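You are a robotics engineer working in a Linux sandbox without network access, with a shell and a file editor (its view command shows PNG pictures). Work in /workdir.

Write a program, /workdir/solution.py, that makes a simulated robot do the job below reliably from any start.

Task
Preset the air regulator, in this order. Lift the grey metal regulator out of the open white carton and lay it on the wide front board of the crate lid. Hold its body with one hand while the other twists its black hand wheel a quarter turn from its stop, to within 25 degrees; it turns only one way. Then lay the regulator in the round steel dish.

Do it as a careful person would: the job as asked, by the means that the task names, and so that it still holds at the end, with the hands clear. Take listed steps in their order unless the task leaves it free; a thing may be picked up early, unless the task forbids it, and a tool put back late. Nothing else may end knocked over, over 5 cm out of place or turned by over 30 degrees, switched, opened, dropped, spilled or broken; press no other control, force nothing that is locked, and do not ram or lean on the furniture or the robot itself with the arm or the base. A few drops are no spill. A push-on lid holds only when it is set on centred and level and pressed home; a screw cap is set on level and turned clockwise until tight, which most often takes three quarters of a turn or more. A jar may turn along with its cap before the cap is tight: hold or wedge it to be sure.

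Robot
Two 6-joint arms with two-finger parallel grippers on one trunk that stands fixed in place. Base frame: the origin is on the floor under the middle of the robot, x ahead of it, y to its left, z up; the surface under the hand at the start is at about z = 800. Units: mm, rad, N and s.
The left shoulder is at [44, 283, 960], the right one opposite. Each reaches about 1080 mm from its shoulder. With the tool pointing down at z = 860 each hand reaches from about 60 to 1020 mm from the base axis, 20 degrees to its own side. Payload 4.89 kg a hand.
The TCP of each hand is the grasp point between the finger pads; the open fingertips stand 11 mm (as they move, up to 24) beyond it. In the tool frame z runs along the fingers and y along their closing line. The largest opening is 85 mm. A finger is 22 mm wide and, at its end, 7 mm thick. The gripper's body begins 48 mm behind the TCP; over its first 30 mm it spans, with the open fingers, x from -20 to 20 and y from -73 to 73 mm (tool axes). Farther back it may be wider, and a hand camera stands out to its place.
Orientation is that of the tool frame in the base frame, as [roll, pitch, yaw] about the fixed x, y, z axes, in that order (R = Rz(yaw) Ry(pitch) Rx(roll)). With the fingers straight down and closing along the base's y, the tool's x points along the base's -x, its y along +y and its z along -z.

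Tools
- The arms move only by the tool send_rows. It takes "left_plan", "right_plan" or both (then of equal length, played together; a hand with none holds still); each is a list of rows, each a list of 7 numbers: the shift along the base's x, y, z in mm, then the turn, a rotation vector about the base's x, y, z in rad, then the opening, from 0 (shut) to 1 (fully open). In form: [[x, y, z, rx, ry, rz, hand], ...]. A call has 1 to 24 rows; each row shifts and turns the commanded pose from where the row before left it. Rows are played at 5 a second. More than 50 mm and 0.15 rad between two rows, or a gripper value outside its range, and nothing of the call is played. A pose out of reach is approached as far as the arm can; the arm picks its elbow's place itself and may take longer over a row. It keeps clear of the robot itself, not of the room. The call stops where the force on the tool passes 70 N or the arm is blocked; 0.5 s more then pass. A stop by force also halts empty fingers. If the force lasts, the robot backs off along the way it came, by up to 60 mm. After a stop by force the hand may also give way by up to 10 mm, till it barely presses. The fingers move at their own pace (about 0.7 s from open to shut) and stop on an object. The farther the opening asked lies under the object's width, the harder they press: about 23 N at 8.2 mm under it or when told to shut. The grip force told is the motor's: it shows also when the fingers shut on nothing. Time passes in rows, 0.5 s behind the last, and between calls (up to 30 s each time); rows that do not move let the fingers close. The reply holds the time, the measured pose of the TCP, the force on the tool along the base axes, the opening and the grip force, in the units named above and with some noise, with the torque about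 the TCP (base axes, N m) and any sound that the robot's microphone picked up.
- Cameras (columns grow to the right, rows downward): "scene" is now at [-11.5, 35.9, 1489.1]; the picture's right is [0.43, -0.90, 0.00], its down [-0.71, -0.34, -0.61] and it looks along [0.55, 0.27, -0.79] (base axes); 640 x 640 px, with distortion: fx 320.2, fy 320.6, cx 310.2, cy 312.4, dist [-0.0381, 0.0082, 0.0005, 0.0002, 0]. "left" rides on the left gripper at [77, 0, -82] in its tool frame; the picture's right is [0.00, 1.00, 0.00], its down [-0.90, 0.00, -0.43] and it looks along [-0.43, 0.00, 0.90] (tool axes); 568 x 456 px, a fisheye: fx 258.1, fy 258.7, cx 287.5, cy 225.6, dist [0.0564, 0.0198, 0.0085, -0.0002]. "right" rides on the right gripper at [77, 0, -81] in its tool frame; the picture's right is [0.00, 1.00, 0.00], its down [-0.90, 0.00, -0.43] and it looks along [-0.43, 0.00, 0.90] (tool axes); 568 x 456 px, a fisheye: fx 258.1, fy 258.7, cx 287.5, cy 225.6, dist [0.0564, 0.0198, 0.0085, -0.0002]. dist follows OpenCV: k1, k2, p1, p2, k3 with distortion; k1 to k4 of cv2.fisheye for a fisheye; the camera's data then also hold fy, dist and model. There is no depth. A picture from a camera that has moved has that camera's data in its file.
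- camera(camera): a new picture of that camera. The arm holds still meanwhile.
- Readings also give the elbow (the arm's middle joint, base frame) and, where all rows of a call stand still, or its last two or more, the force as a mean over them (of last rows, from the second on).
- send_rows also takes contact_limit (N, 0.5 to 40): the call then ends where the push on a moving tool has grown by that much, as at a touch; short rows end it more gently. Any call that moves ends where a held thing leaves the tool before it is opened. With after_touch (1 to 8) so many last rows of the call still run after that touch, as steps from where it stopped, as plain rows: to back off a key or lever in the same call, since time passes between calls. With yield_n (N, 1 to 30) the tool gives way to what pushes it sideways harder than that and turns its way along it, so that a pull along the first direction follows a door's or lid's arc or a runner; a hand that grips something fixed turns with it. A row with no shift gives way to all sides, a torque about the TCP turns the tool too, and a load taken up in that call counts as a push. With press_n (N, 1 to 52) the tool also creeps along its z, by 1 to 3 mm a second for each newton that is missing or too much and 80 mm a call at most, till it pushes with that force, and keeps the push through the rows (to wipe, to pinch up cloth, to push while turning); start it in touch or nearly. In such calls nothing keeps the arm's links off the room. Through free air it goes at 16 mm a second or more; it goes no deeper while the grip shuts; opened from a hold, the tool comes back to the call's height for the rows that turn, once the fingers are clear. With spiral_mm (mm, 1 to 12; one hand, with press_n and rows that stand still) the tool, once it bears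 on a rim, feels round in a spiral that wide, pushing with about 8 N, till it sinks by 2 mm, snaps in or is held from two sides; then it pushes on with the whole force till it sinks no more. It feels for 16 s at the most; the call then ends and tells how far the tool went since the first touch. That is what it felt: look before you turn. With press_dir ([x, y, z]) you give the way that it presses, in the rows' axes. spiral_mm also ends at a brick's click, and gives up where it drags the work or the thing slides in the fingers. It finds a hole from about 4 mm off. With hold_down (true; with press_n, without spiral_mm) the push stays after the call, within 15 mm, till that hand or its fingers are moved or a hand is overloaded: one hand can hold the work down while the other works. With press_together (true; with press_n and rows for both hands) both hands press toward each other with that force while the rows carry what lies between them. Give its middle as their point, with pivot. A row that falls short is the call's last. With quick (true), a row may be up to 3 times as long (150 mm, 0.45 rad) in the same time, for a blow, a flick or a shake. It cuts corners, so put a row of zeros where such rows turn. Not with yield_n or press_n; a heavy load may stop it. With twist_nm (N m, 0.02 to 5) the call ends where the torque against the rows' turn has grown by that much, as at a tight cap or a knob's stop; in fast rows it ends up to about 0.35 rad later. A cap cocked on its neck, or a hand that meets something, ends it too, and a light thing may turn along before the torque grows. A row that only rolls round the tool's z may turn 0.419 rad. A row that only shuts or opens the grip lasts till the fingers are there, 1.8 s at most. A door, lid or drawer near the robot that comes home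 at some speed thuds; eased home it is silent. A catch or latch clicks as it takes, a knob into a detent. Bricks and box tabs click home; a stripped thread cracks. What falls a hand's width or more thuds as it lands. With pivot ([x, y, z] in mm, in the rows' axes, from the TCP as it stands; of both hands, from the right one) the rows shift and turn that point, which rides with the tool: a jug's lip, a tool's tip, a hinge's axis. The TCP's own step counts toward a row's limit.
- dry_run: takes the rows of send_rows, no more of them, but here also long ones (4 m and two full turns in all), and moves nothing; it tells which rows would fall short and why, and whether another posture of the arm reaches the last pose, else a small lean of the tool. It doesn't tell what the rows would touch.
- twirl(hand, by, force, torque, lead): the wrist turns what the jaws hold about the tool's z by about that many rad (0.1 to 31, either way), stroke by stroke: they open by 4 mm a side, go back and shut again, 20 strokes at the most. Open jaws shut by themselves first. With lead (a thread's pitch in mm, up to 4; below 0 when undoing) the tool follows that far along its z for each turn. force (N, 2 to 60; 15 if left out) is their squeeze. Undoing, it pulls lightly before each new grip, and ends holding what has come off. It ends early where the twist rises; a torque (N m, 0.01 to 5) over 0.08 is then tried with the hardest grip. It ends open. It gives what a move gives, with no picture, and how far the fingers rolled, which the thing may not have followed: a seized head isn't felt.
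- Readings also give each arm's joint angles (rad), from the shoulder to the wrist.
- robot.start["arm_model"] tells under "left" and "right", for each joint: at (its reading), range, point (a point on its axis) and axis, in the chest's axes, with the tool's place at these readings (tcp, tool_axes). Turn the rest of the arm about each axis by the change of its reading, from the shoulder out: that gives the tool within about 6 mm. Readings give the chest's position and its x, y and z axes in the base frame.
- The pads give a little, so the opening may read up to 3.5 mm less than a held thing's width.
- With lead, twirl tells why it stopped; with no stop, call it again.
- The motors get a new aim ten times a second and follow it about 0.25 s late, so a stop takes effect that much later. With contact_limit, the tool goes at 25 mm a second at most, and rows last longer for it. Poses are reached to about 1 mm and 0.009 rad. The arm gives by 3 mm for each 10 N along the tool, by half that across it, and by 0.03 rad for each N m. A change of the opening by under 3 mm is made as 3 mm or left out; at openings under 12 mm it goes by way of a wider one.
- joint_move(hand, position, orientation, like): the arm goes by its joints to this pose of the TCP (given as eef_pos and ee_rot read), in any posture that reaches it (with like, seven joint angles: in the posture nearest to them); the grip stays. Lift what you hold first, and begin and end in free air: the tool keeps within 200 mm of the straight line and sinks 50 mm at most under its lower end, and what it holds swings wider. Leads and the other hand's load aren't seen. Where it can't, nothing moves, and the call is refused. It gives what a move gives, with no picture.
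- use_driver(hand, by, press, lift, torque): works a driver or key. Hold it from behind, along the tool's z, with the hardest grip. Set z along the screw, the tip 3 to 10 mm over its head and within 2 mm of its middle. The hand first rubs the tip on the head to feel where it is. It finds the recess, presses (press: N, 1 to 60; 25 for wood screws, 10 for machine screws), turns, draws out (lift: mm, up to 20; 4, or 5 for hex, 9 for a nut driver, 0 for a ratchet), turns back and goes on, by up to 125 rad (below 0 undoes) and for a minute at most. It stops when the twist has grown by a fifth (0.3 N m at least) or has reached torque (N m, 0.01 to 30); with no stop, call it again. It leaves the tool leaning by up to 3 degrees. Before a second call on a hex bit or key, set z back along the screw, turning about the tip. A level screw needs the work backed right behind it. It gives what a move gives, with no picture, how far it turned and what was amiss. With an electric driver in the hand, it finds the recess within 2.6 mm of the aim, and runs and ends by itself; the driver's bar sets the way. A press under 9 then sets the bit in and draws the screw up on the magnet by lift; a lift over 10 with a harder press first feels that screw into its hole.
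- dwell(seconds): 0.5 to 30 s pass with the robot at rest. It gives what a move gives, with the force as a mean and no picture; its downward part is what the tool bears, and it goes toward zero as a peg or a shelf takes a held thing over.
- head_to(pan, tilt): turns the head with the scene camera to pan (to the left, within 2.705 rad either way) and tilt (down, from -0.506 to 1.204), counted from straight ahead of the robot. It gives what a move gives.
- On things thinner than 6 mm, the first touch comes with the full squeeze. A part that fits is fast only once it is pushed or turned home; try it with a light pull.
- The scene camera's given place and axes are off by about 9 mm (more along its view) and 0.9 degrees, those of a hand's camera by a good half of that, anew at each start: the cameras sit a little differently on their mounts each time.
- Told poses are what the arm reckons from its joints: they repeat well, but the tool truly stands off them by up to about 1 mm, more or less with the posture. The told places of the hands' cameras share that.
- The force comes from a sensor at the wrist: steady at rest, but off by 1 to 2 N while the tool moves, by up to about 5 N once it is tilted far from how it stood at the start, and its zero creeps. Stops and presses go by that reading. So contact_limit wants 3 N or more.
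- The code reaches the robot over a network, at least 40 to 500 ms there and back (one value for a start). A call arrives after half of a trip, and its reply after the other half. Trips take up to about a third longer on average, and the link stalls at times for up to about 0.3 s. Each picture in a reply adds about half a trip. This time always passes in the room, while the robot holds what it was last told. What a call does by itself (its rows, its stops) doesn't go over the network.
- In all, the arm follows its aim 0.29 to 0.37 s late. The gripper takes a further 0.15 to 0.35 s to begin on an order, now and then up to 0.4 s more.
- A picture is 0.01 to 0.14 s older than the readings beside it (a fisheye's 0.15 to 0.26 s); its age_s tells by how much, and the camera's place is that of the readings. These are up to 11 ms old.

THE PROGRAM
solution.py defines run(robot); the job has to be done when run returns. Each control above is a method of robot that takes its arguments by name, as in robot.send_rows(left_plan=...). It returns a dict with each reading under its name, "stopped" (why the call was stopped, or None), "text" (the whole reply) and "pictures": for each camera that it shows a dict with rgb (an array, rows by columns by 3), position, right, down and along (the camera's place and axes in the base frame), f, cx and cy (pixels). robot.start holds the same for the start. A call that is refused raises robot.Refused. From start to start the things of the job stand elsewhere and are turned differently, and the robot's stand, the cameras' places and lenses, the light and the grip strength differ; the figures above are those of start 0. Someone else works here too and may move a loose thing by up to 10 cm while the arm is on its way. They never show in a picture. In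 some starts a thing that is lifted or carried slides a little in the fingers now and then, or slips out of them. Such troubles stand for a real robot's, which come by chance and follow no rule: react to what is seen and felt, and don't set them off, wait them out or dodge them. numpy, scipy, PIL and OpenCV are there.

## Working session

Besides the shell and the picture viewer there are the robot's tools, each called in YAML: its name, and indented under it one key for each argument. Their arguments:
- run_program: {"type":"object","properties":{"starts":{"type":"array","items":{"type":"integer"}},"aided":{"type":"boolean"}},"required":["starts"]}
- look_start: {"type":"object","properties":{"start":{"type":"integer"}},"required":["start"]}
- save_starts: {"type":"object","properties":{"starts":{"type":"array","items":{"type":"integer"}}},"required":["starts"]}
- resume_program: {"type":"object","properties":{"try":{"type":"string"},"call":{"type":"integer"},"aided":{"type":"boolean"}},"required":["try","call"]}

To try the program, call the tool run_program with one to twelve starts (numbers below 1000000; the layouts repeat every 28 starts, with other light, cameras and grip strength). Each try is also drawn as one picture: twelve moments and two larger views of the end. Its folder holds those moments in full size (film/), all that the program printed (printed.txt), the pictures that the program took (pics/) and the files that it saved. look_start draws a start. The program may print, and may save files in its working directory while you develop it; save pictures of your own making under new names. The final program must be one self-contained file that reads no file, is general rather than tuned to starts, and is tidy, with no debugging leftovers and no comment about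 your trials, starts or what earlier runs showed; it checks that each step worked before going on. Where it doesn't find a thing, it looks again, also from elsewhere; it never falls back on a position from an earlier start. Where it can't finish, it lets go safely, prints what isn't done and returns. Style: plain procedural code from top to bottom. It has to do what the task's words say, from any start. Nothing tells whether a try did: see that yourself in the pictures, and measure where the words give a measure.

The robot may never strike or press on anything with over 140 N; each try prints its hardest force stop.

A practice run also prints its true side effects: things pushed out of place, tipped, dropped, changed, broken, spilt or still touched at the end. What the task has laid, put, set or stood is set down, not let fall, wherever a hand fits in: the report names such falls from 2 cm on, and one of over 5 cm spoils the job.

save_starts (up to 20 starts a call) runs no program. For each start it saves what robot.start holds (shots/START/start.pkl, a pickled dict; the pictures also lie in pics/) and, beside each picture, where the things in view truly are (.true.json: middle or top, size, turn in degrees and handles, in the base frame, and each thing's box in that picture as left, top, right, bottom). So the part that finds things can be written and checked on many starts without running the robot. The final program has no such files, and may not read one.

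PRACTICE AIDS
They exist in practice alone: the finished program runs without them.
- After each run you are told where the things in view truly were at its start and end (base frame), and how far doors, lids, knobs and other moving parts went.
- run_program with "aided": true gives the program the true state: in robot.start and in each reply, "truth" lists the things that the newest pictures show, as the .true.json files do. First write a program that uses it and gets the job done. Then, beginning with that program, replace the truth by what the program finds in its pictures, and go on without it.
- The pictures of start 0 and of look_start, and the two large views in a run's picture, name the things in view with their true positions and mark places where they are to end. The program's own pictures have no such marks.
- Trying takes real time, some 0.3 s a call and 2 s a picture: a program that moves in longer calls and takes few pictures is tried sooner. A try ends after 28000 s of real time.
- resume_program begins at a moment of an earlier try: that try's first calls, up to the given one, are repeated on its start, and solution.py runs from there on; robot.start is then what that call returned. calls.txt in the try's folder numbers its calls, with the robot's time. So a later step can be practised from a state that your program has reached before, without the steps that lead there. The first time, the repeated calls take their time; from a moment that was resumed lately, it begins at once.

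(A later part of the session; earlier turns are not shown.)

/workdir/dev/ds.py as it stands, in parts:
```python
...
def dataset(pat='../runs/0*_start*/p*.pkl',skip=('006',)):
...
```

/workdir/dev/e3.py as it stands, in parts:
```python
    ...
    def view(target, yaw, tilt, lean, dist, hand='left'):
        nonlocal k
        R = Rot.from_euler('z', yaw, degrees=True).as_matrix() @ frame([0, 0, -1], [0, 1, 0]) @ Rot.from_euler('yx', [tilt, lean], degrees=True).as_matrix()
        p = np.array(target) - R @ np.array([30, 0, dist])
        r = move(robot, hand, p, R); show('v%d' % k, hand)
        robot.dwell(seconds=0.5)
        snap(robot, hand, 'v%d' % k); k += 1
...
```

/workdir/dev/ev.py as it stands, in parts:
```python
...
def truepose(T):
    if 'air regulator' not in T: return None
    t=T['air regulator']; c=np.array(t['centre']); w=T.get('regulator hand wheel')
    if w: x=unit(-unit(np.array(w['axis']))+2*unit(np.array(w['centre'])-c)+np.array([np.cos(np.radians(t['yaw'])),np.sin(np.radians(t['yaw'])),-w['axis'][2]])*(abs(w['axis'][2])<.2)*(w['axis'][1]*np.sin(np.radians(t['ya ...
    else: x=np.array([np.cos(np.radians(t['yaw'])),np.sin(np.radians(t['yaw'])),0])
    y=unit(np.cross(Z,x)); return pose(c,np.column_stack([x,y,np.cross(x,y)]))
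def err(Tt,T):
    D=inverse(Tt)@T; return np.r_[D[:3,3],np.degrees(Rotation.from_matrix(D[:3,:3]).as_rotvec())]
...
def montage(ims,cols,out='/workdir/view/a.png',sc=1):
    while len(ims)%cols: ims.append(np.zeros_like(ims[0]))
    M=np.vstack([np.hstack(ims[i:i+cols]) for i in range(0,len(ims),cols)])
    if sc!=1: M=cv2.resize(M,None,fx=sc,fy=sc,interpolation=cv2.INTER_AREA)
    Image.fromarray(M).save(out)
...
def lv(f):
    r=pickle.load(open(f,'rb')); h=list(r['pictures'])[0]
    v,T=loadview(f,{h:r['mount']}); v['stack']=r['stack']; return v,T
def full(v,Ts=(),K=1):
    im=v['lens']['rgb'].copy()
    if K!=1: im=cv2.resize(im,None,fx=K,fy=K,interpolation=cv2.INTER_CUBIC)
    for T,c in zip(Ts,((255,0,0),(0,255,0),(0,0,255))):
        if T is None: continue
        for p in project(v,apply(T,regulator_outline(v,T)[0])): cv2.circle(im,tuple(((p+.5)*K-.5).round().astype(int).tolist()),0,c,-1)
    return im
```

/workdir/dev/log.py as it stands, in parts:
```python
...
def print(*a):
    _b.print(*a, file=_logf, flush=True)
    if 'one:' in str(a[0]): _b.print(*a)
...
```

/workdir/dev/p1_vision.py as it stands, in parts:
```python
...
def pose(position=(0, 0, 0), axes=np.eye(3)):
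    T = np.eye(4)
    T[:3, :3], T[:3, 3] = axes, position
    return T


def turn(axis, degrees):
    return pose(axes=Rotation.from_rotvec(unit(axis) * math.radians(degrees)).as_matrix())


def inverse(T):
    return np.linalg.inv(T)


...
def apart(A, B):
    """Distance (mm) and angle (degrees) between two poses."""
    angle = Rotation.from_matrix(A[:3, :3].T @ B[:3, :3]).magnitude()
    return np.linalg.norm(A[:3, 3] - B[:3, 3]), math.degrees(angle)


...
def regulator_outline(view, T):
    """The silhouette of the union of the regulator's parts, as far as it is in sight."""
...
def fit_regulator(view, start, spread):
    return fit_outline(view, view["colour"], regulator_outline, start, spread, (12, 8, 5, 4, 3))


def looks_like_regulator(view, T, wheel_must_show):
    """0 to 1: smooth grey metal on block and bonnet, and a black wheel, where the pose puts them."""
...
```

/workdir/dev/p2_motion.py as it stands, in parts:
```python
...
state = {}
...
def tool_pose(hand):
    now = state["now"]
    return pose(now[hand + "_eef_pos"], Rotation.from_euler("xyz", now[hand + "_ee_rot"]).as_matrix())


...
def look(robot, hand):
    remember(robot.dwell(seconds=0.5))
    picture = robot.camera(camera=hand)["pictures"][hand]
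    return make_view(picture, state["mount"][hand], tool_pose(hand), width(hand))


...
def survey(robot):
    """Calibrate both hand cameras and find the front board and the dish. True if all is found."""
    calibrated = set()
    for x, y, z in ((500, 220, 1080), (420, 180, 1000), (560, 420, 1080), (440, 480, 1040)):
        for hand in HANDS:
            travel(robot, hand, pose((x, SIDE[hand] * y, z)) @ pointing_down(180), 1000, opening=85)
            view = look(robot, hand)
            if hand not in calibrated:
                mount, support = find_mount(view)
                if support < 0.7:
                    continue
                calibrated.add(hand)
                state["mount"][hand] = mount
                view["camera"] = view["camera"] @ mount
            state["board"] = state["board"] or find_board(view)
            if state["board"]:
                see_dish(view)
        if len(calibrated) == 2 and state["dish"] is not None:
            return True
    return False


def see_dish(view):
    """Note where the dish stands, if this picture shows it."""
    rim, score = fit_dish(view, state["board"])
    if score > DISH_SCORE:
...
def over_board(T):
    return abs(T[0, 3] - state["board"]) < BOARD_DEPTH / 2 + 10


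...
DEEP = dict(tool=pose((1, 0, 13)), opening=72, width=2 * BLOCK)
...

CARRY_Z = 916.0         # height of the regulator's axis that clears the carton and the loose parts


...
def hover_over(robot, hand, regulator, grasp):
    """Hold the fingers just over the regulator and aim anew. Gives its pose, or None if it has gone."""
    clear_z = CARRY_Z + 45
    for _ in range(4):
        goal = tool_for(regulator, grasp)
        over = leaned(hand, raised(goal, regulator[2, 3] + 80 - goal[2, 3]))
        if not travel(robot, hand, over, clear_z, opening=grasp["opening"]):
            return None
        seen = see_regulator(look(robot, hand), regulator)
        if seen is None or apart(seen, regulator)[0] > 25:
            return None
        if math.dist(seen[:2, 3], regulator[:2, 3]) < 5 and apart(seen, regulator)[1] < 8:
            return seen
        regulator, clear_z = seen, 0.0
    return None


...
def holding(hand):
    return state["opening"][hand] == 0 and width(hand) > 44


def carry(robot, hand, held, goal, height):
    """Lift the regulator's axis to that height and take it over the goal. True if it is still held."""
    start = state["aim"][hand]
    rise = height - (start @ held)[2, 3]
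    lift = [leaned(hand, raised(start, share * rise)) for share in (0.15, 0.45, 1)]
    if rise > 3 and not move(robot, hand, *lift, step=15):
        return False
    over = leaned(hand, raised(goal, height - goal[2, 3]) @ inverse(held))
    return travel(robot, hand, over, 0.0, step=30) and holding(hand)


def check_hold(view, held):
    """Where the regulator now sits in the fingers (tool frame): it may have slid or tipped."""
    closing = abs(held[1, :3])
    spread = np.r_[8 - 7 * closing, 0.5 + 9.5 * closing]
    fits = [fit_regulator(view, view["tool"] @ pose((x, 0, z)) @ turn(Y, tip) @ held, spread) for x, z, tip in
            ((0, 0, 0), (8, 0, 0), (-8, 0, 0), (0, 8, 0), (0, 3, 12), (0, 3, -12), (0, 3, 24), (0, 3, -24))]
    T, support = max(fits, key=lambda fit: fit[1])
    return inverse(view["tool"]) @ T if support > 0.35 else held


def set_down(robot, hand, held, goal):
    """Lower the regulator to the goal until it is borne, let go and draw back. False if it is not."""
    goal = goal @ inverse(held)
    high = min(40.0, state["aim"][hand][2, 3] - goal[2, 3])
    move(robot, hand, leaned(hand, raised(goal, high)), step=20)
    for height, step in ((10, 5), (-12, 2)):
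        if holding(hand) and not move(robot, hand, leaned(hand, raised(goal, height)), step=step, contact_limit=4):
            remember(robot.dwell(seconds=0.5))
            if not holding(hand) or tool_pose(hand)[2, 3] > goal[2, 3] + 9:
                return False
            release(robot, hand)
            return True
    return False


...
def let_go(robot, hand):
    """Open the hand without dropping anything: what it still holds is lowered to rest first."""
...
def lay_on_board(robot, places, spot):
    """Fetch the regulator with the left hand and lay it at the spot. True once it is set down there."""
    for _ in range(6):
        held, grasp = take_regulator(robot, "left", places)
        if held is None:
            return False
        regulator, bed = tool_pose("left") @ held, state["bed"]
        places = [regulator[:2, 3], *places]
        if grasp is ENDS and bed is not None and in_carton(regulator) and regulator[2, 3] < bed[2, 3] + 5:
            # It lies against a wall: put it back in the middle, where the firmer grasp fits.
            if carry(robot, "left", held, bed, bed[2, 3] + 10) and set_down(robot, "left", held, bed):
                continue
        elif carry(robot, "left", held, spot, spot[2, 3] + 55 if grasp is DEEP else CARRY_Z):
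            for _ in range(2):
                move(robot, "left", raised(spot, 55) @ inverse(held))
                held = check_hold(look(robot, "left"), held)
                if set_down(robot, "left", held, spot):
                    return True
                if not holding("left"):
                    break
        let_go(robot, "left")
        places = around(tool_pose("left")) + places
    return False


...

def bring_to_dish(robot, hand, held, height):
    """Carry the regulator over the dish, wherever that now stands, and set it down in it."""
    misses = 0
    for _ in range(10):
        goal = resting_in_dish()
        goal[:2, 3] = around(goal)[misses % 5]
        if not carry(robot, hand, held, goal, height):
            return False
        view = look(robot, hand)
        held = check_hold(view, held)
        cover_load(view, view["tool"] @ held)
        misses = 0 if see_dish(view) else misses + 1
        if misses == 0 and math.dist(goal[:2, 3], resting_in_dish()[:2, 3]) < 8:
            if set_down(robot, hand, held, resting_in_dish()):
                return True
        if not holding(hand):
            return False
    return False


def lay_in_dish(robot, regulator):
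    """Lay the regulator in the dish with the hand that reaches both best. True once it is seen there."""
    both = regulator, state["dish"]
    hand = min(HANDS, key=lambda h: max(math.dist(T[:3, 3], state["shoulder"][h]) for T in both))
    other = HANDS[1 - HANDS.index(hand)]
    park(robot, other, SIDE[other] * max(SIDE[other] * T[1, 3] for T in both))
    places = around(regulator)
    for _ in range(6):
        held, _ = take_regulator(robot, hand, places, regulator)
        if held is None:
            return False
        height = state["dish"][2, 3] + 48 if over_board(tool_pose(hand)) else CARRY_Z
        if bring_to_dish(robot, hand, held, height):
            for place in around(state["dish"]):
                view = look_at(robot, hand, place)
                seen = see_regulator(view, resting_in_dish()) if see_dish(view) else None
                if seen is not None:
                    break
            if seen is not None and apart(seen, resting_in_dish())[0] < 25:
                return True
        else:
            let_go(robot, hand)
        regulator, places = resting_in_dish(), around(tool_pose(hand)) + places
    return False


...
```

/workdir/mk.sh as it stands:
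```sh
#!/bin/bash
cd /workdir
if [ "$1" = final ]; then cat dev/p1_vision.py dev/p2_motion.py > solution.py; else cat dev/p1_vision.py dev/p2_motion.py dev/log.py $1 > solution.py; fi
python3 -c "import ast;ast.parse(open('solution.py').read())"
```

```bash
cd /workdir; cat dev/p1_vision.py
```

```text
"""Preset the air regulator: carton -> front board -> quarter turn of the wheel -> steel dish.

Poses are 4 x 4 matrices in the base frame (mm). The regulator's own frame has its origin in the
middle of the metal body, x along its axis toward the hand wheel and z through a flat face.
"""
import itertools
import math

import cv2
import numpy as np
from scipy.optimize import least_squares
from scipy.spatial.transform import Rotation

X, Y, Z = np.eye(3)

LID_Z = 800.0           # the crate lid; the heights that matter are measured or felt
CARTON_Z = LID_Z + 2.0
BOARD_Z = LID_Z + 17.0
BOARD_DEPTH = 250.0
BLOCK = 26.0            # half the side of the regulator's square block
BLOCK_X = -17.0         # middle of the block, with its flange, along the regulator's axis
WHEEL_X = 95.0          # middle of the hand wheel along the regulator's axis
WHEEL_RADIUS = 20.0
DISH_RADIUS = 74.0
DISH_HEIGHT = 42.0

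# Straight edges of one half of the open gripper as its own camera sees them (tool frame):
# both ends, and the number of points to measure on each.
GRIPPER_EDGES = [
    ((9.9, 8.4, -48.2), (9.9, 14.0, -48.2), 4),
    ((17.0, 22.3, -57.3), (16.7, 29.5, -48.8), 8),
    ((-11.0, 42.6, -20.1), (-11.0, 42.6, 4.4), 10),
    ((-4.6, 42.6, 11.0), (6.4, 42.6, 11.0), 6),
    ((10.3, 43.0, 8.4), (10.6, 48.7, 8.2), 5),
    ((7.0, 55.9, -2.2), (6.8, 56.1, -18.9), 8),
    ((7.0, 61.3, -31.1), (6.9, 66.0, -32.8), 4),
    ((12.2, 66.1, -34.7), (12.2, 69.6, -34.8), 3),
    ((11.8, 73.6, -44.3), (11.6, 71.8, -59.4), 8),
]


# ---------------------------------------------------------------- geometry

def unit(v):
    return v / np.linalg.norm(v, axis=-1, keepdims=True)


def pose(position=(0, 0, 0), axes=np.eye(3)):
    T = np.eye(4)
    T[:3, :3], T[:3, 3] = axes, position
    return T


def turn(axis, degrees):
    return pose(axes=Rotation.from_rotvec(unit(axis) * math.radians(degrees)).as_matrix())


def inverse(T):
    return np.linalg.inv(T)


def apply(T, points):
    return np.asarray(points, float) @ T[:3, :3].T + T[:3, 3]


def heading(T):
    """Compass direction of the frame's x axis, 0 to 360 degrees."""
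    return math.degrees(math.atan2(T[1, 0], T[0, 0])) % 360


def apart(A, B):
    """Distance (mm) and angle (degrees) between two poses."""
    angle = Rotation.from_matrix(A[:3, :3].T @ B[:3, :3]).magnitude()
    return np.linalg.norm(A[:3, 3] - B[:3, 3]), math.degrees(angle)


def round_part(*rings):
    angles = np.linspace(0, 2 * np.pi, 24, endpoint=False)
    return np.array([[x, r * np.cos(a), r * np.sin(a)] for x, r in rings for a in angles])


def square_part(*rings):
    corners = [(1, 0.88), (0.96, 0.96), (0.88, 1)]
    return np.array([[x, r * a * sy, r * b * sz] for x, r in rings for a, b in corners
                     for sy in (-1, 1) for sz in (-1, 1)])


# Convex parts of the regulator as they show in a picture, where their shaded edges fade a little:
# cap, block, flange, bonnet, stem and hand wheel.
REGULATOR = [
    round_part((-62.5, 13.7), (-41, 16.1)),
    square_part((-41, 22.8), (-38.5, 25.3), (-5.5, 25.3), (-3, 22.8)),
    round_part((-3, 25), (7, 25)),
    round_part((7, 19), (55, 15.5)),
    round_part((55, 3), (90, 3)),
    round_part((90, WHEEL_RADIUS), (100, WHEEL_RADIUS)),
]


# ---------------------------------------------------------------- pictures

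def make_view(picture, mount, tool, opening):
    """A hand camera's picture with its true pose and its maps of lightness and greyness.

    Both maps are relative to the wood, which fills most of any picture: wood has lightness 1 and
    greyness 0, bare metal has greyness near 1, whatever the exposure and the colour cast.
    """
    rgb = cv2.GaussianBlur(picture["rgb"].astype(np.float32), (0, 0), 0.7)
    red, blue, light = rgb[..., 0], rgb[..., 2], rgb.mean(2)
    lit = (light > 0.6 * np.percentile(light, 85)) & (red < 250)
    tint = np.percentile(blue[lit] / (red[lit] + 1), 35)
    level = np.percentile(light, 80)
    light, grey = light / level, (blue - tint * red) / (0.27 * (red + 0.1 * level))
    axes = np.column_stack([picture[k] for k in ("right", "down", "along")])
    return dict(lens=picture, camera=pose(picture["position"], axes) @ mount, tool=tool,
                opening=opening, light=light, grey=grey.astype(np.float32),
                colour=np.dstack([light, 0.3 * grey * np.minimum(light, 1)]).astype(np.float32),
                covered=np.zeros_like(light))


def project(view, points):
    lens = view["lens"]
    x, y, z = np.moveaxis(apply(inverse(view["camera"]), points), -1, 0)
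    radius = np.hypot(x, y) + 1e-9
    angle = np.arctan2(radius, z)
    scale = angle * np.polyval([*lens["dist"][3::-1], 1], angle ** 2) / radius
    return np.stack([lens["f"] * x * scale + lens["cx"], lens["fy"] * y * scale + lens["cy"]], -1)


def sample(image, pixels):
    """The image's values at a list or a grid of pixel positions."""
    grid = np.float32(pixels if pixels.ndim == 3 else pixels[None])
    values = cv2.remap(image, grid[..., 0], grid[..., 1], cv2.INTER_LINEAR, borderMode=cv2.BORDER_REPLICATE)
    return values if pixels.ndim == 3 else values[0]


def in_picture(view, points):
    rows, columns = view["light"].shape
    pixels = project(view, points)
    u, v = np.moveaxis(pixels, -1, 0)
    inside = (u > 4) & (u < columns - 5) & (v > 4) & (v < rows - 5)
    inside &= np.hypot(u - columns / 2, v - rows / 2) < 0.54 * columns
    return inside & (sample(view["covered"], pixels) == 0)


def cover_load(view, regulator):
    """Mark the part of the picture that the held regulator covers."""
    for part in REGULATOR:
        hull = cv2.convexHull(project(view, apply(regulator, part)).astype(np.int32))
        cv2.fillConvexPoly(view["covered"], hull, 1)
    view["covered"] = cv2.dilate(view["covered"], np.ones((9, 9)))


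def fingertip(opening):
    """How far the fingertips stand beyond the TCP."""
    return float(np.interp(opening, [0, 38, 50, 64, 85], [24, 22, 21, 18, 11]))


def in_sight(view, points):
    """Which points lie in the picture, not hidden by the camera's own gripper or by its load."""
    to_tool = inverse(view["tool"])
    eye, local = apply(to_tool, view["camera"][:3, 3]), apply(to_tool, points)
    half, tip = view["opening"] / 2, fingertip(view["opening"])
    seen = in_picture(view, points)
    for plane in (-12, 0, 12):
        share = (eye[0] - plane) / np.maximum(eye[0] - local[..., 0], 1e-6)
        y = abs(eye[1] + share * (local[..., 1] - eye[1]))
        z = eye[2] + share * (local[..., 2] - eye[2])
        pad = (z < tip + 2) & (y > half - 2) & (y < half + 16)
        links = (z < tip - 34) & (y > 0.7 * half - 8) & (y < 80)
        palm = (z < -42) & (y < 80)
        seen &= ~((share < 1) & (pad | links | palm))
    return seen


def from_above(view, height, span=400.0, step=2.0):
    """The picture laid on a level plane: the plane's points, where they are seen, both maps."""
    ticks = np.arange(-span, span + 1, step)
    x, y = np.meshgrid(view["camera"][0, 3] + ticks, view["camera"][1, 3] + ticks)
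    points = np.stack([x, y, np.full_like(x, height)], -1)
    pixels = project(view, points)
    return points, in_sight(view, points), sample(view["light"], pixels), sample(view["grey"], pixels)


# ---------------------------------------------------------------- fitting outlines to edges

def pixels_and_normals(view, points, tangents):
    pixels = project(view, points)
    along = unit(project(view, points + 0.1 * tangents) - pixels)
    return pixels, np.stack([along[..., 1], -along[..., 0]], -1)


def nearest_edges(maps, pixels, normals, reach):
    """For each outline point: the offset (px) to the best edge along its normal, and its contrast."""
    offsets = np.arange(-reach - 2, reach + 2.01, 0.25)
    line = pixels[:, None] + offsets[None, :, None] * normals[:, None]
    side = 1.5 * np.stack([-normals[:, 1], normals[:, 0]], -1)[:, None]
    profile = sum(sample(maps, line + k * side) for k in (-1, 0, 1)).reshape(*line.shape[:2], -1) / 3
    contrast = np.linalg.norm(profile[:, 8:] - profile[:, :-8], axis=2)
    offsets, middle = offsets[5:-5], contrast[:, 1:-1]
    peaks = middle * ((middle >= contrast[:, 2:]) & (middle >= contrast[:, :-2]))
    best = np.argmax(np.sqrt(peaks) * np.exp(-0.5 * (offsets / reach) ** 2), axis=1)
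    return offsets[best], peaks[np.arange(len(best)), best]


def fit_outline(view, maps, outline, start, spread, reaches):
    """Move a model from `start` until its outline lies on the picture's edges.

    `outline(view, T)` gives points and tangents in the model's frame. `spread` says how far the
    model may be off, along (mm) and about (degrees) its axes. Returns the pose and the share of
    the outline that lies on an edge.
    """
    def moved(v):
        return start @ pose(v[:3], Rotation.from_rotvec(np.radians(v[3:])).as_matrix())

    def misfit(v):
        off = ((project(view, apply(moved(v), points)) - targets) * normals).sum(1)
        robust = np.sign(off) * np.sqrt(np.log1p((off / (0.25 * reach)) ** 2))
        return np.r_[weights * robust, v / spread]

    v = np.zeros(6)
    for reach in (*reaches, None):
        T = moved(v)
        points, tangents = outline(view, T)
        if len(points) < 25:
            return T, 0.0
        pixels, normals = pixels_and_normals(view, apply(T, points), tangents @ T[:3, :3].T)
        offsets, contrast = nearest_edges(maps, pixels, normals, reach or 3)
        weights = np.clip(contrast / 0.1, 0, 1)
        if reach is None:
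            return T, float(np.mean(weights * (abs(offsets) <= 1.25)))
        targets = pixels + offsets[:, None] * normals
        v = least_squares(misfit, v, method="lm", max_nfev=60).x


def gripper_outline(view, T):
    points = np.vstack([np.linspace(a, b, n) for a, b, n in GRIPPER_EDGES])
    tangents = np.vstack([np.tile(unit(np.subtract(b, a)), (n, 1)) for a, b, n in GRIPPER_EDGES])
    points = np.vstack([points, points * [1, -1, 1]])
    tangents = np.vstack([tangents, tangents * [-1, 1, -1]])
    keep = in_picture(view, apply(T, points))
    return points[keep], tangents[keep]


def find_mount(view):
    """How the camera truly sits against its told pose, from where it sees the open gripper."""
    tool = view["tool"]
    points, tangents = gripper_outline(view, tool)
    points = apply(tool, points)
    normals = pixels_and_normals(view, points, tangents @ tool[:3, :3].T)[1]
    across, deep = np.arange(-12, 12.1, 1.5), np.arange(-24, 24.1, 2)
    shifts = np.array(list(itertools.product(across, across, deep))) @ view["camera"][:3, :3].T
    pixels = project(view, points + shifts[:, None])
    light = cv2.GaussianBlur(view["light"], (0, 0), 1.3)
    darker_inside = sample(light, pixels + 3 * normals) - sample(light, pixels - 3 * normals)
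    best = shifts[np.clip(darker_inside, -0.2, 0.2).mean(1).argmax()]
    seen, support = fit_outline(view, view["light"], gripper_outline, pose(best) @ tool,
                                (6, 6, 6, 0.35, 0.35, 0.35), (4, 3, 2.5))
    return inverse(view["camera"]) @ tool @ inverse(seen) @ view["camera"], support


def regulator_outline(view, T):
    """The silhouette of the union of the regulator's parts, as far as it is in sight."""
    eye = apply(inverse(T), view["camera"][:3, 3])
    ahead = unit(-eye)
    right = unit(np.cross(ahead, X))
    screen = np.column_stack([right, np.cross(ahead, right)])

    def flat(p):
        return (p - eye) @ screen / ((p - eye) @ ahead)[:, None] * np.linalg.norm(eye)

    hulls = [part[cv2.convexHull(flat(part).astype(np.float32), returnPoints=False)[:, 0]]
             for part in REGULATOR]
    points, tangents = [], []
    for hull in hulls:
        loop = np.vstack([hull, hull[:1]])
        run = np.r_[0, np.cumsum(np.linalg.norm(np.diff(flat(loop), axis=0), axis=1))]
        marks = np.arange(0, run[-1], 2.5)
        along = np.column_stack([np.interp(marks, run, c) for c in loop.T])
        keep = in_sight(view, apply(T, along))
        for other in hulls:
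            if other is not hull:
                corners = flat(other)
                sides = unit(np.roll(corners, -1, 0) - corners)
                d = flat(along)[:, None] - corners
                keep &= (sides[:, 0] * d[..., 1] - sides[:, 1] * d[..., 0]).min(1) < -1.5
        points.append(along[keep])
        tangents.append(np.diff(loop, axis=0)[np.searchsorted(run, marks, "right") - 1][keep])
    return np.vstack(points), unit(np.vstack(tangents))


def fit_regulator(view, start, spread):
    return fit_outline(view, view["colour"], regulator_outline, start, spread, (12, 8, 5, 4, 3))


def looks_like_regulator(view, T, wheel_must_show):
    """0 to 1: smooth grey metal on block and bonnet, and a black wheel, where the pose puts them."""
    eye = apply(inverse(T), view["camera"][:3, 3])
    facing = math.degrees(math.atan2(-eye[1], eye[2]))
    lines = [apply(T @ turn(X, facing + aside), np.linspace((14, 0, 19), (50, 0, 16.4), 10))
             for aside in (-40, -20, 0, 20, 40)]
    lines += [apply(T @ turn(X, 90 * round(facing / 90)), np.linspace((-35, y, BLOCK), (-9, y, BLOCK), 10))
              for y in (-18, -14, 14, 18)]
    lines = np.array(lines)[in_sight(view, np.array(lines)).all(1)]
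    wheel = apply(T, [(WHEEL_X, y, z) for y in (-11, 0, 11) for z in (-8, 0, 8)])
    wheel = wheel[in_sight(view, wheel)]
    if len(lines) < 4 or (wheel_must_show and len(wheel) < 6):
        return 0.0
    light, grey = (sample(view[name], project(view, lines)) for name in ("light", "grey"))
    metal = np.mean((grey > 0.3) & (light > 0.25))
    roughness = np.mean(abs(np.diff(light))) / np.mean(light)
    wheel_light = np.percentile(sample(view["light"], project(view, wheel)), 70) if len(wheel) else 0
    return float(np.interp(metal, [0.4, 0.8], [0, 1]) * np.interp(roughness, [0.03, 0.055], [1, 0])
                 * np.interp(wheel_light, [0.38, 0.55], [1, 0]))


def regulator_guesses(view):
    """Level poses at which the picture shows metal in the regulator's shape, or ending in black."""
    axis_z = BOARD_Z + BLOCK - 5
    points, seen, light, grey = from_above(view, axis_z + 15)
    metal = np.float32(np.clip(grey / 0.7, 0, 1) * np.clip(light / 0.5, 0, 1) * seen)
    black = np.float32(np.clip(2 - light / 0.3, 0, 1) * seen)
    ticks = np.arange(-130, 131, 2.0)
    x, y = np.meshgrid(ticks, ticks)

    def mean_over(image, shape):
        return cv2.filter2D(image, -1, np.float32(shape / shape.sum()))

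    found = []
    for yaw in range(0, 360, 10):
        along, across, _ = np.moveaxis(apply(turn(Z, -yaw), np.stack([x, y, 0 * x], -1)), -1, 0)
        half = np.interp(along, [-63, -61, -42, -40, 6, 8, 54, 56], [-99, 13, 15, 24, 24, 18, 15, -99])
        halo = np.interp(along, [-76, -74, -52, -50, 16, 18, 104, 106], [-99, 28, 28, 40, 40, 32, 28, -99])
        off_wheel = np.maximum(abs(along - WHEEL_X) - 7, abs(across) - 17)
        body = mean_over(metal, abs(across) < half)
        beside = mean_over(metal, (abs(across) < halo) & (abs(across) > half + 4))
        wheel = mean_over(black, off_wheel < 0) - mean_over(black, (off_wheel > 10) & (off_wheel < 18))
        score = body - beside + body * wheel
        for _ in range(3):
            _, top, _, (column, row) = cv2.minMaxLoc(score)
            found.append((top, pose(points[row, column] - 15 * Z) @ turn(Z, yaw)))
            cv2.circle(score, (column, row), 25, -1, -1)
    guesses = []
    for top, T in sorted(found, key=lambda f: -f[0]):
        if top > 0.15 and all(apart(T, G)[0] > 30 or apart(T, G)[1] > 35 for G in guesses):
            guesses.append(T)
    return guesses[:6]


def dish_outline(view, T):
    angles = np.linspace(0, 2 * np.pi, 120, endpoint=False)
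    radial = np.column_stack([np.cos(angles), np.sin(angles), 0 * angles])
    keep = in_sight(view, apply(T, DISH_RADIUS * radial))
    return DISH_RADIUS * radial[keep], np.cross(Z, radial)[keep]


def fit_dish(view, board):
    """The middle of the rim of the dish on the board, as a pose, and a score from 0 to 1."""
    points, seen, light, grey = from_above(view, BOARD_Z + DISH_HEIGHT, span=460)
    steel = np.float32(np.clip(grey / 0.7, 0, 1) * np.clip(light / 0.25, 0, 1))
    radius = np.hypot(*np.meshgrid(*[np.arange(-100, 101, 2.0)] * 2))

    def mean_over(inner, outer):
        ring = np.float32((radius >= inner) & (radius < outer))
        area = cv2.filter2D(np.float32(seen), -1, ring, borderType=cv2.BORDER_CONSTANT)
        total = cv2.filter2D(steel * seen, -1, ring, borderType=cv2.BORDER_CONSTANT)
        return total / np.maximum(area, 1), area / ring.sum()

    (inside, share), (outside, _) = mean_over(40, DISH_RADIUS - 2), mean_over(DISH_RADIUS + 2, 90)
    on_board = abs(points[..., 0] - board) < BOARD_DEPTH / 2 + 20
    _, top, _, (column, row) = cv2.minMaxLoc(np.float32((inside - outside) * (share > 0.35) * on_board))
    fits = [fit_outline(view, view["colour"], dish_outline, pose(points[row, column] + (x, y, 0)),
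                        (10, 10, 0.01, 0.01, 0.01, 0.01), (6, 4, 3))
            for x, y in ((0, 0), (4, 0), (-4, 0), (0, 4), (0, -4))]
    rim, support = max(fits, key=lambda fit: fit[1])
    return rim, support * min(1.0, top / 0.5)


def find_board(view):
    """x of the middle of the front board, from where the wood begins in front of the robot."""
    points, seen, light, grey = from_above(view, BOARD_Z, span=250)
    wood = (seen & (grey < 0.45) & (light > 0.45)).astype(np.uint8)
    wood = cv2.morphologyEx(wood, cv2.MORPH_OPEN, np.ones((5, 15), np.uint8))
    first = wood.argmax(1)
    rows = np.flatnonzero((first > 5) & seen[np.arange(len(first)), first - 5])
    if len(rows) < 40:
        return None
    edge = points[rows, first[rows], 0]
    if np.median(abs(edge - np.median(edge))) > 15:
        return None
    return float(np.median(edge)) + BOARD_DEPTH / 2
```

```bash
cd /workdir; cat dev/log.py; ls runs; tail -70 runs/010_start8/log.txt | cut -c1-260
```

```text
# ================= dev logging (not part of the final program)
import pickle as _pk, functools as _ft
np.set_printoptions(suppress=True, precision=1, linewidth=200)
import builtins as _b
_logf = open('log.txt', 'w')
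def print(*a):
    _b.print(*a, file=_logf, flush=True)
    if 'one:' in str(a[0]): _b.print(*a)
_L = {'n': 0, 'T': {}, 'calls': 0}
class _Logged:
    def __init__(s, robot): s.r = robot; s.start = robot.start; s.Refused = robot.Refused
    def __getattr__(s, name):
        def call(**kw):
            r = getattr(s.r, name)(**kw); _L['calls'] += 1
            if name == 'camera':
                _L['n'] += 1
                d = dict(r); d['state'] = {k: v for k, v in state['now'].items() if k not in ('pictures', 'arm_model', 'truth')}
                d['mount'] = state['mount'][kw['camera']]; d['stack'] = list(_L['stack'])
                _pk.dump(d, open('p%02d.pkl' % _L['n'], 'wb'))
                _L['T'] = {t['name']: t for t in r.get('truth', [])}
            else:
                extra = [l for l in r['text'].split('\n') if 'sound' in l.lower() or 'heard' in l.lower()]
                if r['stopped'] or extra:
                    h = 'left' if 'left_plan' in kw else 'right'
                    print('   #%d t=%.1f %s STOP %s' % (_L['calls'], r['t'], h, str(r['stopped'])[11:70]), r[h + '_eef_pos'], 'F', r[h + '_force'], 'T', r[h + '_torque'], 'w', r[h + '_width'], extra)
            return r
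        return call
def _true():
    t = _L['T'].get('air regulator'); w = _L['T'].get('regulator hand wheel')
    if not t: return None
    c = np.array(t['centre']); a = math.radians(t['yaw']); x = np.array([math.cos(a), math.sin(a), 0])
    if w: x = unit(-unit(np.array(w['axis'])) + 2 * unit(np.array(w['centre']) - c))
    y = unit(np.cross(Z, x)); return pose(c, np.column_stack([x, y, np.cross(x, y)]))
def _err(A, B):
    D = inverse(A) @ B; return np.r_[D[:3, 3], np.degrees(Rotation.from_matrix(D[:3, :3]).as_rotvec())]
def _desc(T):
    if T is None: return 'None'
    s = '%s h%.0f p%.0f r%.0f' % (T[:3, 3].round(0), heading(T), math.degrees(math.asin(T[2, 0])), math.degrees(math.asin(T[2, 1])))
    Tt = _true(); w = _L['T'].get('regulator hand wheel')
    return s + (' err %s' % _err(Tt, T) if Tt is not None else '') + (' wheel %.0f' % w['now'] if w else '')
_L['stack'] = []
def _wrap(name, report):
    f = globals()[name]
    @_ft.wraps(f)
    def g(*a, **k):
        _L['stack'].append(name)
        try: out = f(*a, **k)
        finally: _L['stack'].pop()
        s = report(out, *a, **k)
        if s: print('#%d p%02d %s: %s' % (_L['calls'], _L['n'], name, s))
        return out
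    globals()[name] = g
def _fr(o, *a, **k):
    _L['sup'] = o[1]; _L['best'] = max(_L.get('best', 0), o[1])
    return '%.2f %s' % (o[1], _desc(o[0])) if _L['stack'][-1] == 'twist_wheel' else None
def _ll(o, *a, **k): _L['sc'] = _L.get('sc', []) + [o * _L['sup']]
def _sr(o, *a, **k):
    sc = _L.pop('sc', [0]); return '%.2f/%.2f n%d %s' % (max(sc), sc[-1], len(sc), _desc(o))
def _fd(o, *a, **k):
    t = _L['T'].get('parts dish')
    return '%.2f %s' % (o[1], o[0][:3, 3].round(0)) + (' err %s' % (o[0][:3, 3] - np.array(t['top']) - 28 * Z) if t else '')
_wrap('fit_regulator', _fr); _wrap('fit_dish', _fd); _wrap('looks_like_regulator', _ll); _wrap('see_regulator', _sr)
_ch = check_hold
def check_hold(v, h): _L['best'] = 0; return _ch(v, h)
_wrap('check_hold', lambda o, v, h: '%.2f %s slid %s' % (_L['best'], _desc(v['tool'] @ o), _err(h, o)))
_wrap('find_mount', lambda o, *a: o[1] < .8 and '%.2f %s' % (o[1], _err(np.eye(4), o[0])))
_wrap('find_board', lambda o, *a: '%s true %s' % (o and round(o), _L['T'].get('front lid board', {}).get('top')))
_wrap('set_fingers', lambda o, r, h, op: op == 0 and '%s w %.1f F %s' % (h, o, state['now'][h + '_force']))
_wrap('move', lambda o, r, h, *w, **k: not o and not state['now']['stopped'] and 'NOT REACHED %s %s off %.1f %.1f %s' % (h, w[-1][:3, 3], *apart(tool_pose(h), w[-1]), state['now'][h + '_joint angles']))
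_wrap('grip', lambda o, r, h, T, g: [n for n in ('DEEP', 'HOLDING', 'SHALLOW', 'NARROW', 'ENDS') if globals()[n] is g][0] + (' FAILED' if o is None else ''))
for _n in ('set_down', 'lay_on_board', 'preset_wheel', 'lay_in_dish', 'hover_over', 'descend', 'carry', 'bring_to_dish'):
    _wrap(_n, lambda o, *a, **k: (o is None or o is False) and 'FAILED')
_wrap('twist_wheel', lambda o, *a, **k: 'turned %.1f' % o)
_wrap('let_go', lambda o, *a, **k: 'done')
for _n in ('survey', 'find_regulator'): _wrap(_n, lambda o, *a, **k: None)
_run = run
def run(robot): _run(_Logged(robot))
002_start0
003_start0
004_start0
005_start0
006_start0
007_start0
008_start11
008_start3
008_start4
008_start7
009_start11
009_start4
010_start13
010_start4
010_start7
010_start8
#3 p01 find_board: 454 true [465.0, -30.0, 817.0]
#3 p01 fit_dish: 0.07 [309. 477. 859.] err [-82.3 926.    0. ]
#6 p02 fit_dish: 0.87 [ 392. -447.  859.] err [1.  1.7 0. ]
#10 p03 see_regulator: 0.75/0.74 n7 [900. 142. 828.] h271 p-0 r-0 err [-1.  -1.  -0.  -0.   0.  -0.3] wheel -0
#13 p04 see_regulator: 0.78/0.78 n2 [900. 142. 828.] h271 p0 r-0 err [-0.6 -0.8  0.  -0.  -0.  -0.4] wheel -0
#16 p04 set_fingers: left w 52.1 F [-0.2, 0.2, 3.6]
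#16 p04 grip: NARROW
#21 p05 check_hold: 0.90 [452.  90. 899.] h270 p-1 r0 err [-0.5 -1.   0.5  0.   0.6  0.2] wheel 0 slid [-0.2 -0.8  0.7  0.1  0.7  0. ]
   #24 t=37.4 left STOP row 7 (left hand): the force on the tool changed by as much [453.2, 98.6, 875.1] F [0.7, -0.1, -3.4] T [0.05, 0.13, -0.01] w 52.1 []
#30 p06 see_regulator: 0.78/0.74 n2 [452.  90. 843.] h270 p0 r-0 err [ 0.3 -0.8 -0.  -0.  -0.  -0.3] wheel 0
#33 p07 see_regulator: 0.72/0.67 n2 [453.  90. 843.] h270 p0 r-0 err [ 0.1 -0.4  0.  -0.  -0.  -0.3] wheel 0
#36 p07 set_fingers: left w 52.1 F [0.5, -0.5, 0.0]
#36 p07 grip: HOLDING
#39 p08 fit_regulator: 0.89 [452.  90. 845.] h270 p0 r-0 err [-0.3 -0.7  1.6 -0.2 -0.3 -0.1] wheel 0
#42 p08 set_fingers: right w 40.3 F [0.3, 0.7, 1.8]
#46 p08 set_fingers: right w 40.3 F [0.5, 0.8, 1.6]
#50 p08 set_fingers: right w 40.9 F [0.3, 0.6, 1.9]
#54 p08 twist_wheel: turned 89.9
#62 p09 see_regulator: 0.75/0.73 n2 [452.  92. 843.] h270 p0 r-0 err [-1.8 -1.2 -0.  -0.  -0.   0.3] wheel 88
#66 p10 see_regulator: 0.72/0.72 n2 [452.  90. 843.] h270 p0 r-0 err [-0.3 -1.2  0.  -0.  -0.   0.1] wheel 88
#69 p10 set_fingers: right w 52.1 F [-0.2, -0.4, 0.2]
#69 p10 grip: DEEP
   #71 t=116.3 right STOP row 6 (right hand): the held thing left the tool; the comma [436.9, -68.1, 918.7] F [-0.4, -0.4, 0.3] T [0.04, -0.05, 0.0] w 3.6 []
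#71 p10 carry: FAILED
#71 p10 bring_to_dish: FAILED
#74 p10 let_go: done
#78 p11 see_regulator: 0.82/0.78 n8 [444.   4. 843.] h270 p0 r-0 err [-1.5 -0.7 -0.  -0.  -0.   0.3] wheel 88
#81 p12 see_regulator: 0.84/0.76 n2 [444.   4. 843.] h270 p0 r-0 err [-1.8 -1.2 -0.  -0.  -0.   0.3] wheel 88
#85 p13 see_regulator: 0.76/0.64 n2 [444.   2. 843.] h270 p0 r-0 err [ 0.4 -0.9 -0.  -0.  -0.  -0. ] wheel 88
#88 p13 set_fingers: right w 52.1 F [-0.1, -0.5, 0.8]
#88 p13 grip: DEEP
#92 p14 check_hold: 0.46 [ 391. -450.  892.] h270 p1 r0 err [-1.5 -0.8 14.   0.4 -2.6  0.3] wheel 88 slid [ -3.1  -0.5 -13.9   0.4   2.2   0.3]
#92 p14 fit_dish: 0.14 [ 346. -439.  859.] err [-41.6  92.6  -0. ]
#96 p15 check_hold: 0.88 [ 392. -574.  894.] h270 p-0 r-1 err [ 0.1 -0.1  1.  -0.7  0.6  0.1] wheel 88 slid [  1.3   0.2 -12.3  -0.7   3.4  -0.3]
#96 p15 fit_dish: 0.72 [ 389. -533.  859.] err [ 0.6 -0.9  0. ]
#100 p16 check_hold: 0.92 [ 388. -538.  906.] h270 p3 r-0 err [-0.3  0.5  1.  -0.3  0.4 -0.2] wheel 88 slid [ 0.3  0.1  0.  -0.4 -0.1  0. ]
#100 p16 fit_dish: 0.73 [ 389. -533.  859.] err [ 0.5 -1.   0. ]
   #103 t=171.5 right STOP row 6 (right hand): the force on the tool changed by as muc [388.1, -536.3, 900.0] F [-0.2, -0.6, -3.2] T [0.09, -0.02, 0.02] w 52.1 []
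#110 p17 fit_dish: 0.95 [ 388. -531.  859.] err [0.3 1.5 0. ]
#110 p17 see_regulator: 0.81/0.00 n2 [ 388. -535.  858.] h270 p4 r-4 err [-3.  -0.1 -0.3 -4.  -0.3 -0.2] wheel 88
Done: the regulator is preset and lies in the dish.
```

```bash
cd /workdir; cat dev/ev.py dev/ds.py; ls runs/010_start8 runs/010_start8/pics | head -100
```

```text
import pickle,glob,sys,json,os,time
from p1_vision import *
from PIL import Image
def toolpose(st,h): return pose(st[h+'_eef_pos'],Rotation.from_euler('xyz',st[h+'_ee_rot']).as_matrix())
def startview(d,h,mount=np.eye(4)): return make_view(d['pictures'][h],mount,toolpose(d,h),d[h+'_width'])
def loadview(f,mounts):
    r=pickle.load(open(f,'rb')); h=list(r['pictures'])[0]
    if h=='scene': return None,None
    st=r['state']
    v=make_view(r['pictures'][h],mounts[h],toolpose(st,h),st[h+'_width']); v['hand']=h
    return v,{t['name']:t for t in r.get('truth',[])}
def truepose(T):
    if 'air regulator' not in T: return None
    t=T['air regulator']; c=np.array(t['centre']); w=T.get('regulator hand wheel')
    if w: x=unit(-unit(np.array(w['axis']))+2*unit(np.array(w['centre'])-c)+np.array([np.cos(np.radians(t['yaw'])),np.sin(np.radians(t['yaw'])),-w['axis'][2]])*(abs(w['axis'][2])<.2)*(w['axis'][1]*np.sin(np.radians(t['yaw']))+w['axis'][0]*np.cos(np.radians(t['yaw']))<0))
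    else: x=np.array([np.cos(np.radians(t['yaw'])),np.sin(np.radians(t['yaw'])),0])
    y=unit(np.cross(Z,x)); return pose(c,np.column_stack([x,y,np.cross(x,y)]))
def err(Tt,T):
    D=inverse(Tt)@T; return np.r_[D[:3,3],np.degrees(Rotation.from_matrix(D[:3,:3]).as_rotvec())]
def overlay(v,T,outl=regulator_outline,K=2,half=110):
    im=cv2.resize(v['lens']['rgb'],None,fx=K,fy=K,interpolation=cv2.INTER_CUBIC); im=(255*(im/255.)**.7).astype(np.uint8)
    uv=project(v,apply(T,outl(v,T)[0]))
    for p in uv: cv2.circle(im,tuple(((p+.5)*K-.5).round().astype(int).tolist()),1,(255,0,0),-1)
    c=(uv.max(0)+uv.min(0))/2 if len(uv) else np.array([284,228])
    return cv2.getRectSubPix(im,(2*half*K,2*half*K),tuple((c*K).tolist()))
def montage(ims,cols,out='/workdir/view/a.png',sc=1):
    while len(ims)%cols: ims.append(np.zeros_like(ims[0]))
    M=np.vstack([np.hstack(ims[i:i+cols]) for i in range(0,len(ims),cols)])
    if sc!=1: M=cv2.resize(M,None,fx=sc,fy=sc,interpolation=cv2.INTER_AREA)
    Image.fromarray(M).save(out)
np.set_printoptions(suppress=True,precision=1,linewidth=200)
def lv(f):
    r=pickle.load(open(f,'rb')); h=list(r['pictures'])[0]
    v,T=loadview(f,{h:r['mount']}); v['stack']=r['stack']; return v,T
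def full(v,Ts=(),K=1):
    im=v['lens']['rgb'].copy()
    if K!=1: im=cv2.resize(im,None,fx=K,fy=K,interpolation=cv2.INTER_CUBIC)
    for T,c in zip(Ts,((255,0,0),(0,255,0),(0,0,255))):
        if T is None: continue
        for p in project(v,apply(T,regulator_outline(v,T)[0])): cv2.circle(im,tuple(((p+.5)*K-.5).round().astype(int).tolist()),0,c,-1)
    return im
from ev import *
def dataset(pat='../runs/0*_start*/p*.pkl',skip=('006',)):
    for f in sorted(glob.glob(pat)):
        if any('/'+s in f for s in skip) and not f.endswith(('p03.pkl','p04.pkl','p06.pkl')): continue
        r=pickle.load(open(f,'rb'))
        if 'mount' not in r or 'truth' not in r: continue
        v,T=lv(f); v['name']=f.split('/')[2][:3]+'/'+f.split('start')[1].split('/')[0]+'/'+f.split('/')[-1][:-4]; v['file']=f
        if np.allclose(r['mount'],np.eye(4)): v['camera']=v['camera']@find_mount(v)[0]
        yield v,T
runs/010_start8:
calls.txt
film
film.png
log.txt
p01.pkl
p02.pkl
p03.pkl
p04.pkl
p05.pkl
p06.pkl
p07.pkl
p08.pkl
p09.pkl
p10.pkl
p11.pkl
p12.pkl
p13.pkl
p14.pkl
p15.pkl
p16.pkl
p17.pkl
pics
printed.txt
solution.py

runs/010_start8/pics:
000_left.json
000_left.png
000_right.json
000_right.png
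000_scene.json
000_scene.png
003_left.json
003_left.png
007_right.json
007_right.png
012_left.json
012_left.png
016_left.json
016_left.png
026_left.json
026_left.png
037_left.json
037_left.png
041_left.json
041_left.png
048_right.json
048_right.png
078_right.json
078_right.png
083_right.json
083_right.png
098_right.json
098_right.png
102_right.json
102_right.png
107_right.json
107_right.png
115_right.json
115_right.png
120_right.json
120_right.png
124_right.json
124_right.png
136_right.json
136_right.png
```

```bash
cd /workdir; python3 - <<'E'
p='dev/p2_motion.py'; s=open(p).read()
s=s.replace('''CARRY_Z = 916.0         # height of the regulator's axis that clears the carton and the loose parts
''','''# Height of the regulator's axis that clears the carton, the dish and the loose parts even if the
# regulator slides down to the fingertips.
CARRY_Z = 928.0
''')
s=s.replace('''def carry(robot, hand, held, goal, height):''','''def carry(robot, hand, held, goal, height=CARRY_Z):''')
old=s[s.index("    closing = abs(held[1, :3])"):s.index("def set_down")]
new='''    closing = abs(held[1, :3])
    spread = np.r_[8 - 7 * closing, 0.5 + 9.5 * closing]
    best, best_support = held, 0.35
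    for tip, aside, down in itertools.product((0, 12, -12, 24, -24), (0, 10, -10), (0, 8, 16, 24, -8)):
        start = view["tool"] @ pose((aside, 0, down)) @ turn(Y, tip) @ held
        T, support = fit_regulator(view, start, spread)
        if support > best_support:
            best, best_support = inverse(view["tool"]) @ T, support
        if best_support > 0.75:
            break
    return best


'''
s=s.replace(old,new)
old=s[s.index("        elif carry(robot, \"left\", held, spot,"):s.index("        let_go(robot, \"left\")")]
new='''        else:
            for _ in range(2):
                if not carry(robot, "left", held, spot):
                    break
                held = check_hold(look(robot, "left"), held)
                if set_down(robot, "left", held, spot):
                    return True
'''
s=s.replace(old,new)
s=s.replace('''    start = state["aim"][hand]
    rise = height''','''    if not holding(hand):
        return False
    start = state["aim"][hand]
    rise = height''')
s=s.replace('def bring_to_dish(robot, hand, held, height):','def bring_to_dish(robot, hand, held):')
s=s.replace('if not carry(robot, hand, held, goal, height):','if not carry(robot, hand, held, goal):')
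s=s.replace('''                return True
        if not holding(hand):
            return False
    return False


def lay_in_dish''','''                return True
    return False


def lay_in_dish''')
s=s.replace('''        height = state["dish"][2, 3] + 48 if over_board(tool_pose(hand)) else CARRY_Z
        if bring_to_dish(robot, hand, held, height):''','''        if bring_to_dish(robot, hand, held):''')
s=s.replace("clear_z = CARRY_Z + 45","clear_z = CARRY_Z + 35")
open(p,'w').write(s)
E
./mk.sh
cd dev; cat > /tmp/ch.py <<'E'
import sys; sys.path.insert(0,'/workdir/dev')
from ds import *
src=open('/workdir/dev/p2_motion.py').read(); exec(src)
import time
for v,T in dataset('../runs/0*_start*/p*.pkl'):
    if not v['stack'] or v['stack'][-1] not in ('bring_to_dish','lay_on_board'): continue
    Tt=truepose(T)
    if Tt is None or v['opening']<44: continue
    ht=inverse(v['tool'])@Tt
    out=[]
    for down,tip,aside in ((0,0,0),(27,0,0),(14,8,0),(20,-15,0),(5,25,5),(0,0,14)):
        held=inverse(pose((aside,0,down))@turn(Y,tip))@ht
        t=time.time(); h=check_hold(v,held); e=apart(h,ht)
        out.append('%4.1f/%4.1f(%.0fs)'%(*e,time.time()-t))
    print(v['name'],v['stack'][-1][:5],*out)
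E
python3 /tmp/ch.py
```

```text
007/0/p05 lay_o  0.7/ 0.7(0s)  0.7/ 0.7(0s)  0.8/ 0.7(0s)  0.8/ 0.7(0s)  0.7/ 0.7(1s)  0.7/ 0.7(0s)
007/0/p09 lay_o  0.9/ 0.8(6s)  0.9/ 0.9(7s)  1.0/ 0.6(6s)  0.9/ 0.8(7s)  0.9/ 0.7(6s)  1.0/ 0.7(6s)
008/11/p05 lay_o  0.9/ 1.9(3s)  1.0/ 1.9(3s)  0.9/ 1.9(0s)  1.0/ 1.9(6s)  1.0/ 1.9(1s)  0.9/ 1.9(6s)
008/3/p05 lay_o  0.8/ 1.0(0s)  0.8/ 0.9(0s)  0.8/ 1.1(0s)  0.8/ 1.0(0s)  0.8/ 0.9(0s)  0.8/ 1.0(0s)
008/4/p09 lay_o  0.6/ 1.1(6s)  1.7/ 1.0(7s)  0.6/ 1.1(7s)  3.3/60.4(7s)  0.6/ 1.1(6s)  0.6/ 1.2(6s)
010/13/p05 lay_o  1.7/ 1.0(0s)  3.0/ 1.3(0s)  1.7/ 1.0(0s)  1.7/ 1.1(0s)  1.8/ 1.0(1s)  1.7/ 1.0(0s)
010/13/p11 lay_o  2.7/ 0.9(6s)  3.0/ 1.3(4s)  2.7/ 0.9(3s)  3.4/ 1.6(6s)  3.0/ 1.2(1s)  3.0/ 1.3(3s)
010/13/p17 bring  1.5/ 0.5(6s)  2.0/ 0.8(0s)  1.8/ 0.9(6s)  1.9/ 0.8(6s)  2.7/ 2.0(1s)  2.1/ 0.9(6s)
010/4/p07 lay_o  1.4/ 0.7(0s)  1.5/ 0.6(0s)  1.5/ 0.6(0s)  1.4/ 0.7(0s)  1.5/ 0.8(1s)  1.4/ 0.6(0s)
010/4/p13 bring  0.9/ 0.8(0s)  0.9/ 0.8(0s)  0.9/ 0.7(0s)  0.9/ 0.7(3s)  0.9/ 0.7(1s)  0.9/ 0.8(0s)
010/7/p08 lay_o  1.4/ 0.9(6s)  3.0/ 2.4(3s)  2.5/ 1.4(0s)  2.8/58.5(6s)  2.7/ 1.5(1s)  1.4/ 0.9(6s)
010/7/p17 lay_o  1.5/ 0.9(6s)  1.6/ 1.0(6s)  2.7/ 1.8(6s)  2.3/ 0.9(5s)  3.1/ 2.7(6s)  3.2/ 2.7(7s)
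010/7/p23 bring  1.5/ 0.8(6s)  1.7/ 0.5(6s)  1.5/ 0.9(7s)  1.5/ 0.8(7s)  0.4/ 1.7(2s)  0.4/ 1.7(7s)
010/8/p05 lay_o  1.3/ 0.6(0s)  1.3/ 0.6(0s)  1.3/ 0.6(0s)  1.3/ 0.7(0s)  1.2/ 0.7(0s)  1.2/ 0.7(0s)
010/8/p14 bring  1.7/ 0.8(0s)  1.7/ 0.8(0s)  1.7/ 0.9(0s)  1.7/ 0.8(0s)  1.7/ 0.8(2s)  1.8/ 0.9(0s)
010/8/p15 bring  1.0/ 0.9(0s)  1.0/ 0.9(0s)  1.0/ 0.9(0s)  1.0/ 0.9(0s)  1.0/ 1.0(2s)  1.0/ 1.0(0s)
010/8/p16 bring  1.2/ 0.6(0s)  1.4/ 0.3(0s)  1.1/ 0.6(0s)  1.2/ 0.6(0s)  1.1/ 0.6(1s)  1.1/ 0.6(0s)
```

```bash
cd /workdir/dev; cat > /tmp/ch2.py <<'E'
import sys; sys.path.insert(0,'/workdir/dev')
from ds import *
src=open('/workdir/dev/p2_motion.py').read(); exec(src)
ims=[]
for f in ('008_start4/p09','010_start7/p08','010_start7/p23','010_start13/p17'):
    v,T=lv('../runs/%s.pkl'%f); Tt=truepose(T); ht=inverse(v['tool'])@Tt
    held=inverse(pose((0,0,20))@turn(Y,-15))@ht
    h=check_hold(v,held); W=v['tool']@h
    G,s=fit_regulator(v,Tt,(8,1,8,.5,10,.5))
    print(f,err(Tt,W),fit_regulator(v,W,(.1,)*6)[1],len(regulator_outline(v,W)[0]),looks_like_regulator(v,W,False),'true',s,len(regulator_outline(v,G)[0]),looks_like_regulator(v,G,False))
    ims.append(full(v,(W,Tt)))
montage(ims,2)
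E
python3 /tmp/ch2.py
```

```text
008_start4/p09 [ 2.8  0.3 -1.8  0.1 60.4 -0.1] 0.7290018796920776 68 0.0 true 0.6910178661346436 87 0.0
010_start7/p08 [ 2.7  0.8 -0.2 -0.  58.5 -0. ] 0.7435104250907898 65 0.3124597493339989 true 0.744720995426178 88 1.0
010_start7/p23 [-0.3  0.2  1.5 -0.5  0.6 -0.2] 0.7270582318305969 91 0.7116761922836303 true 0.7248879075050354 91 0.7089728236198425
010_start13/p17 [ 0.5 -0.5  1.8 -0.7 -0.1 -0.4] 0.7286990284919739 85 0.0 true 0.691909909248352 85 0.0
```

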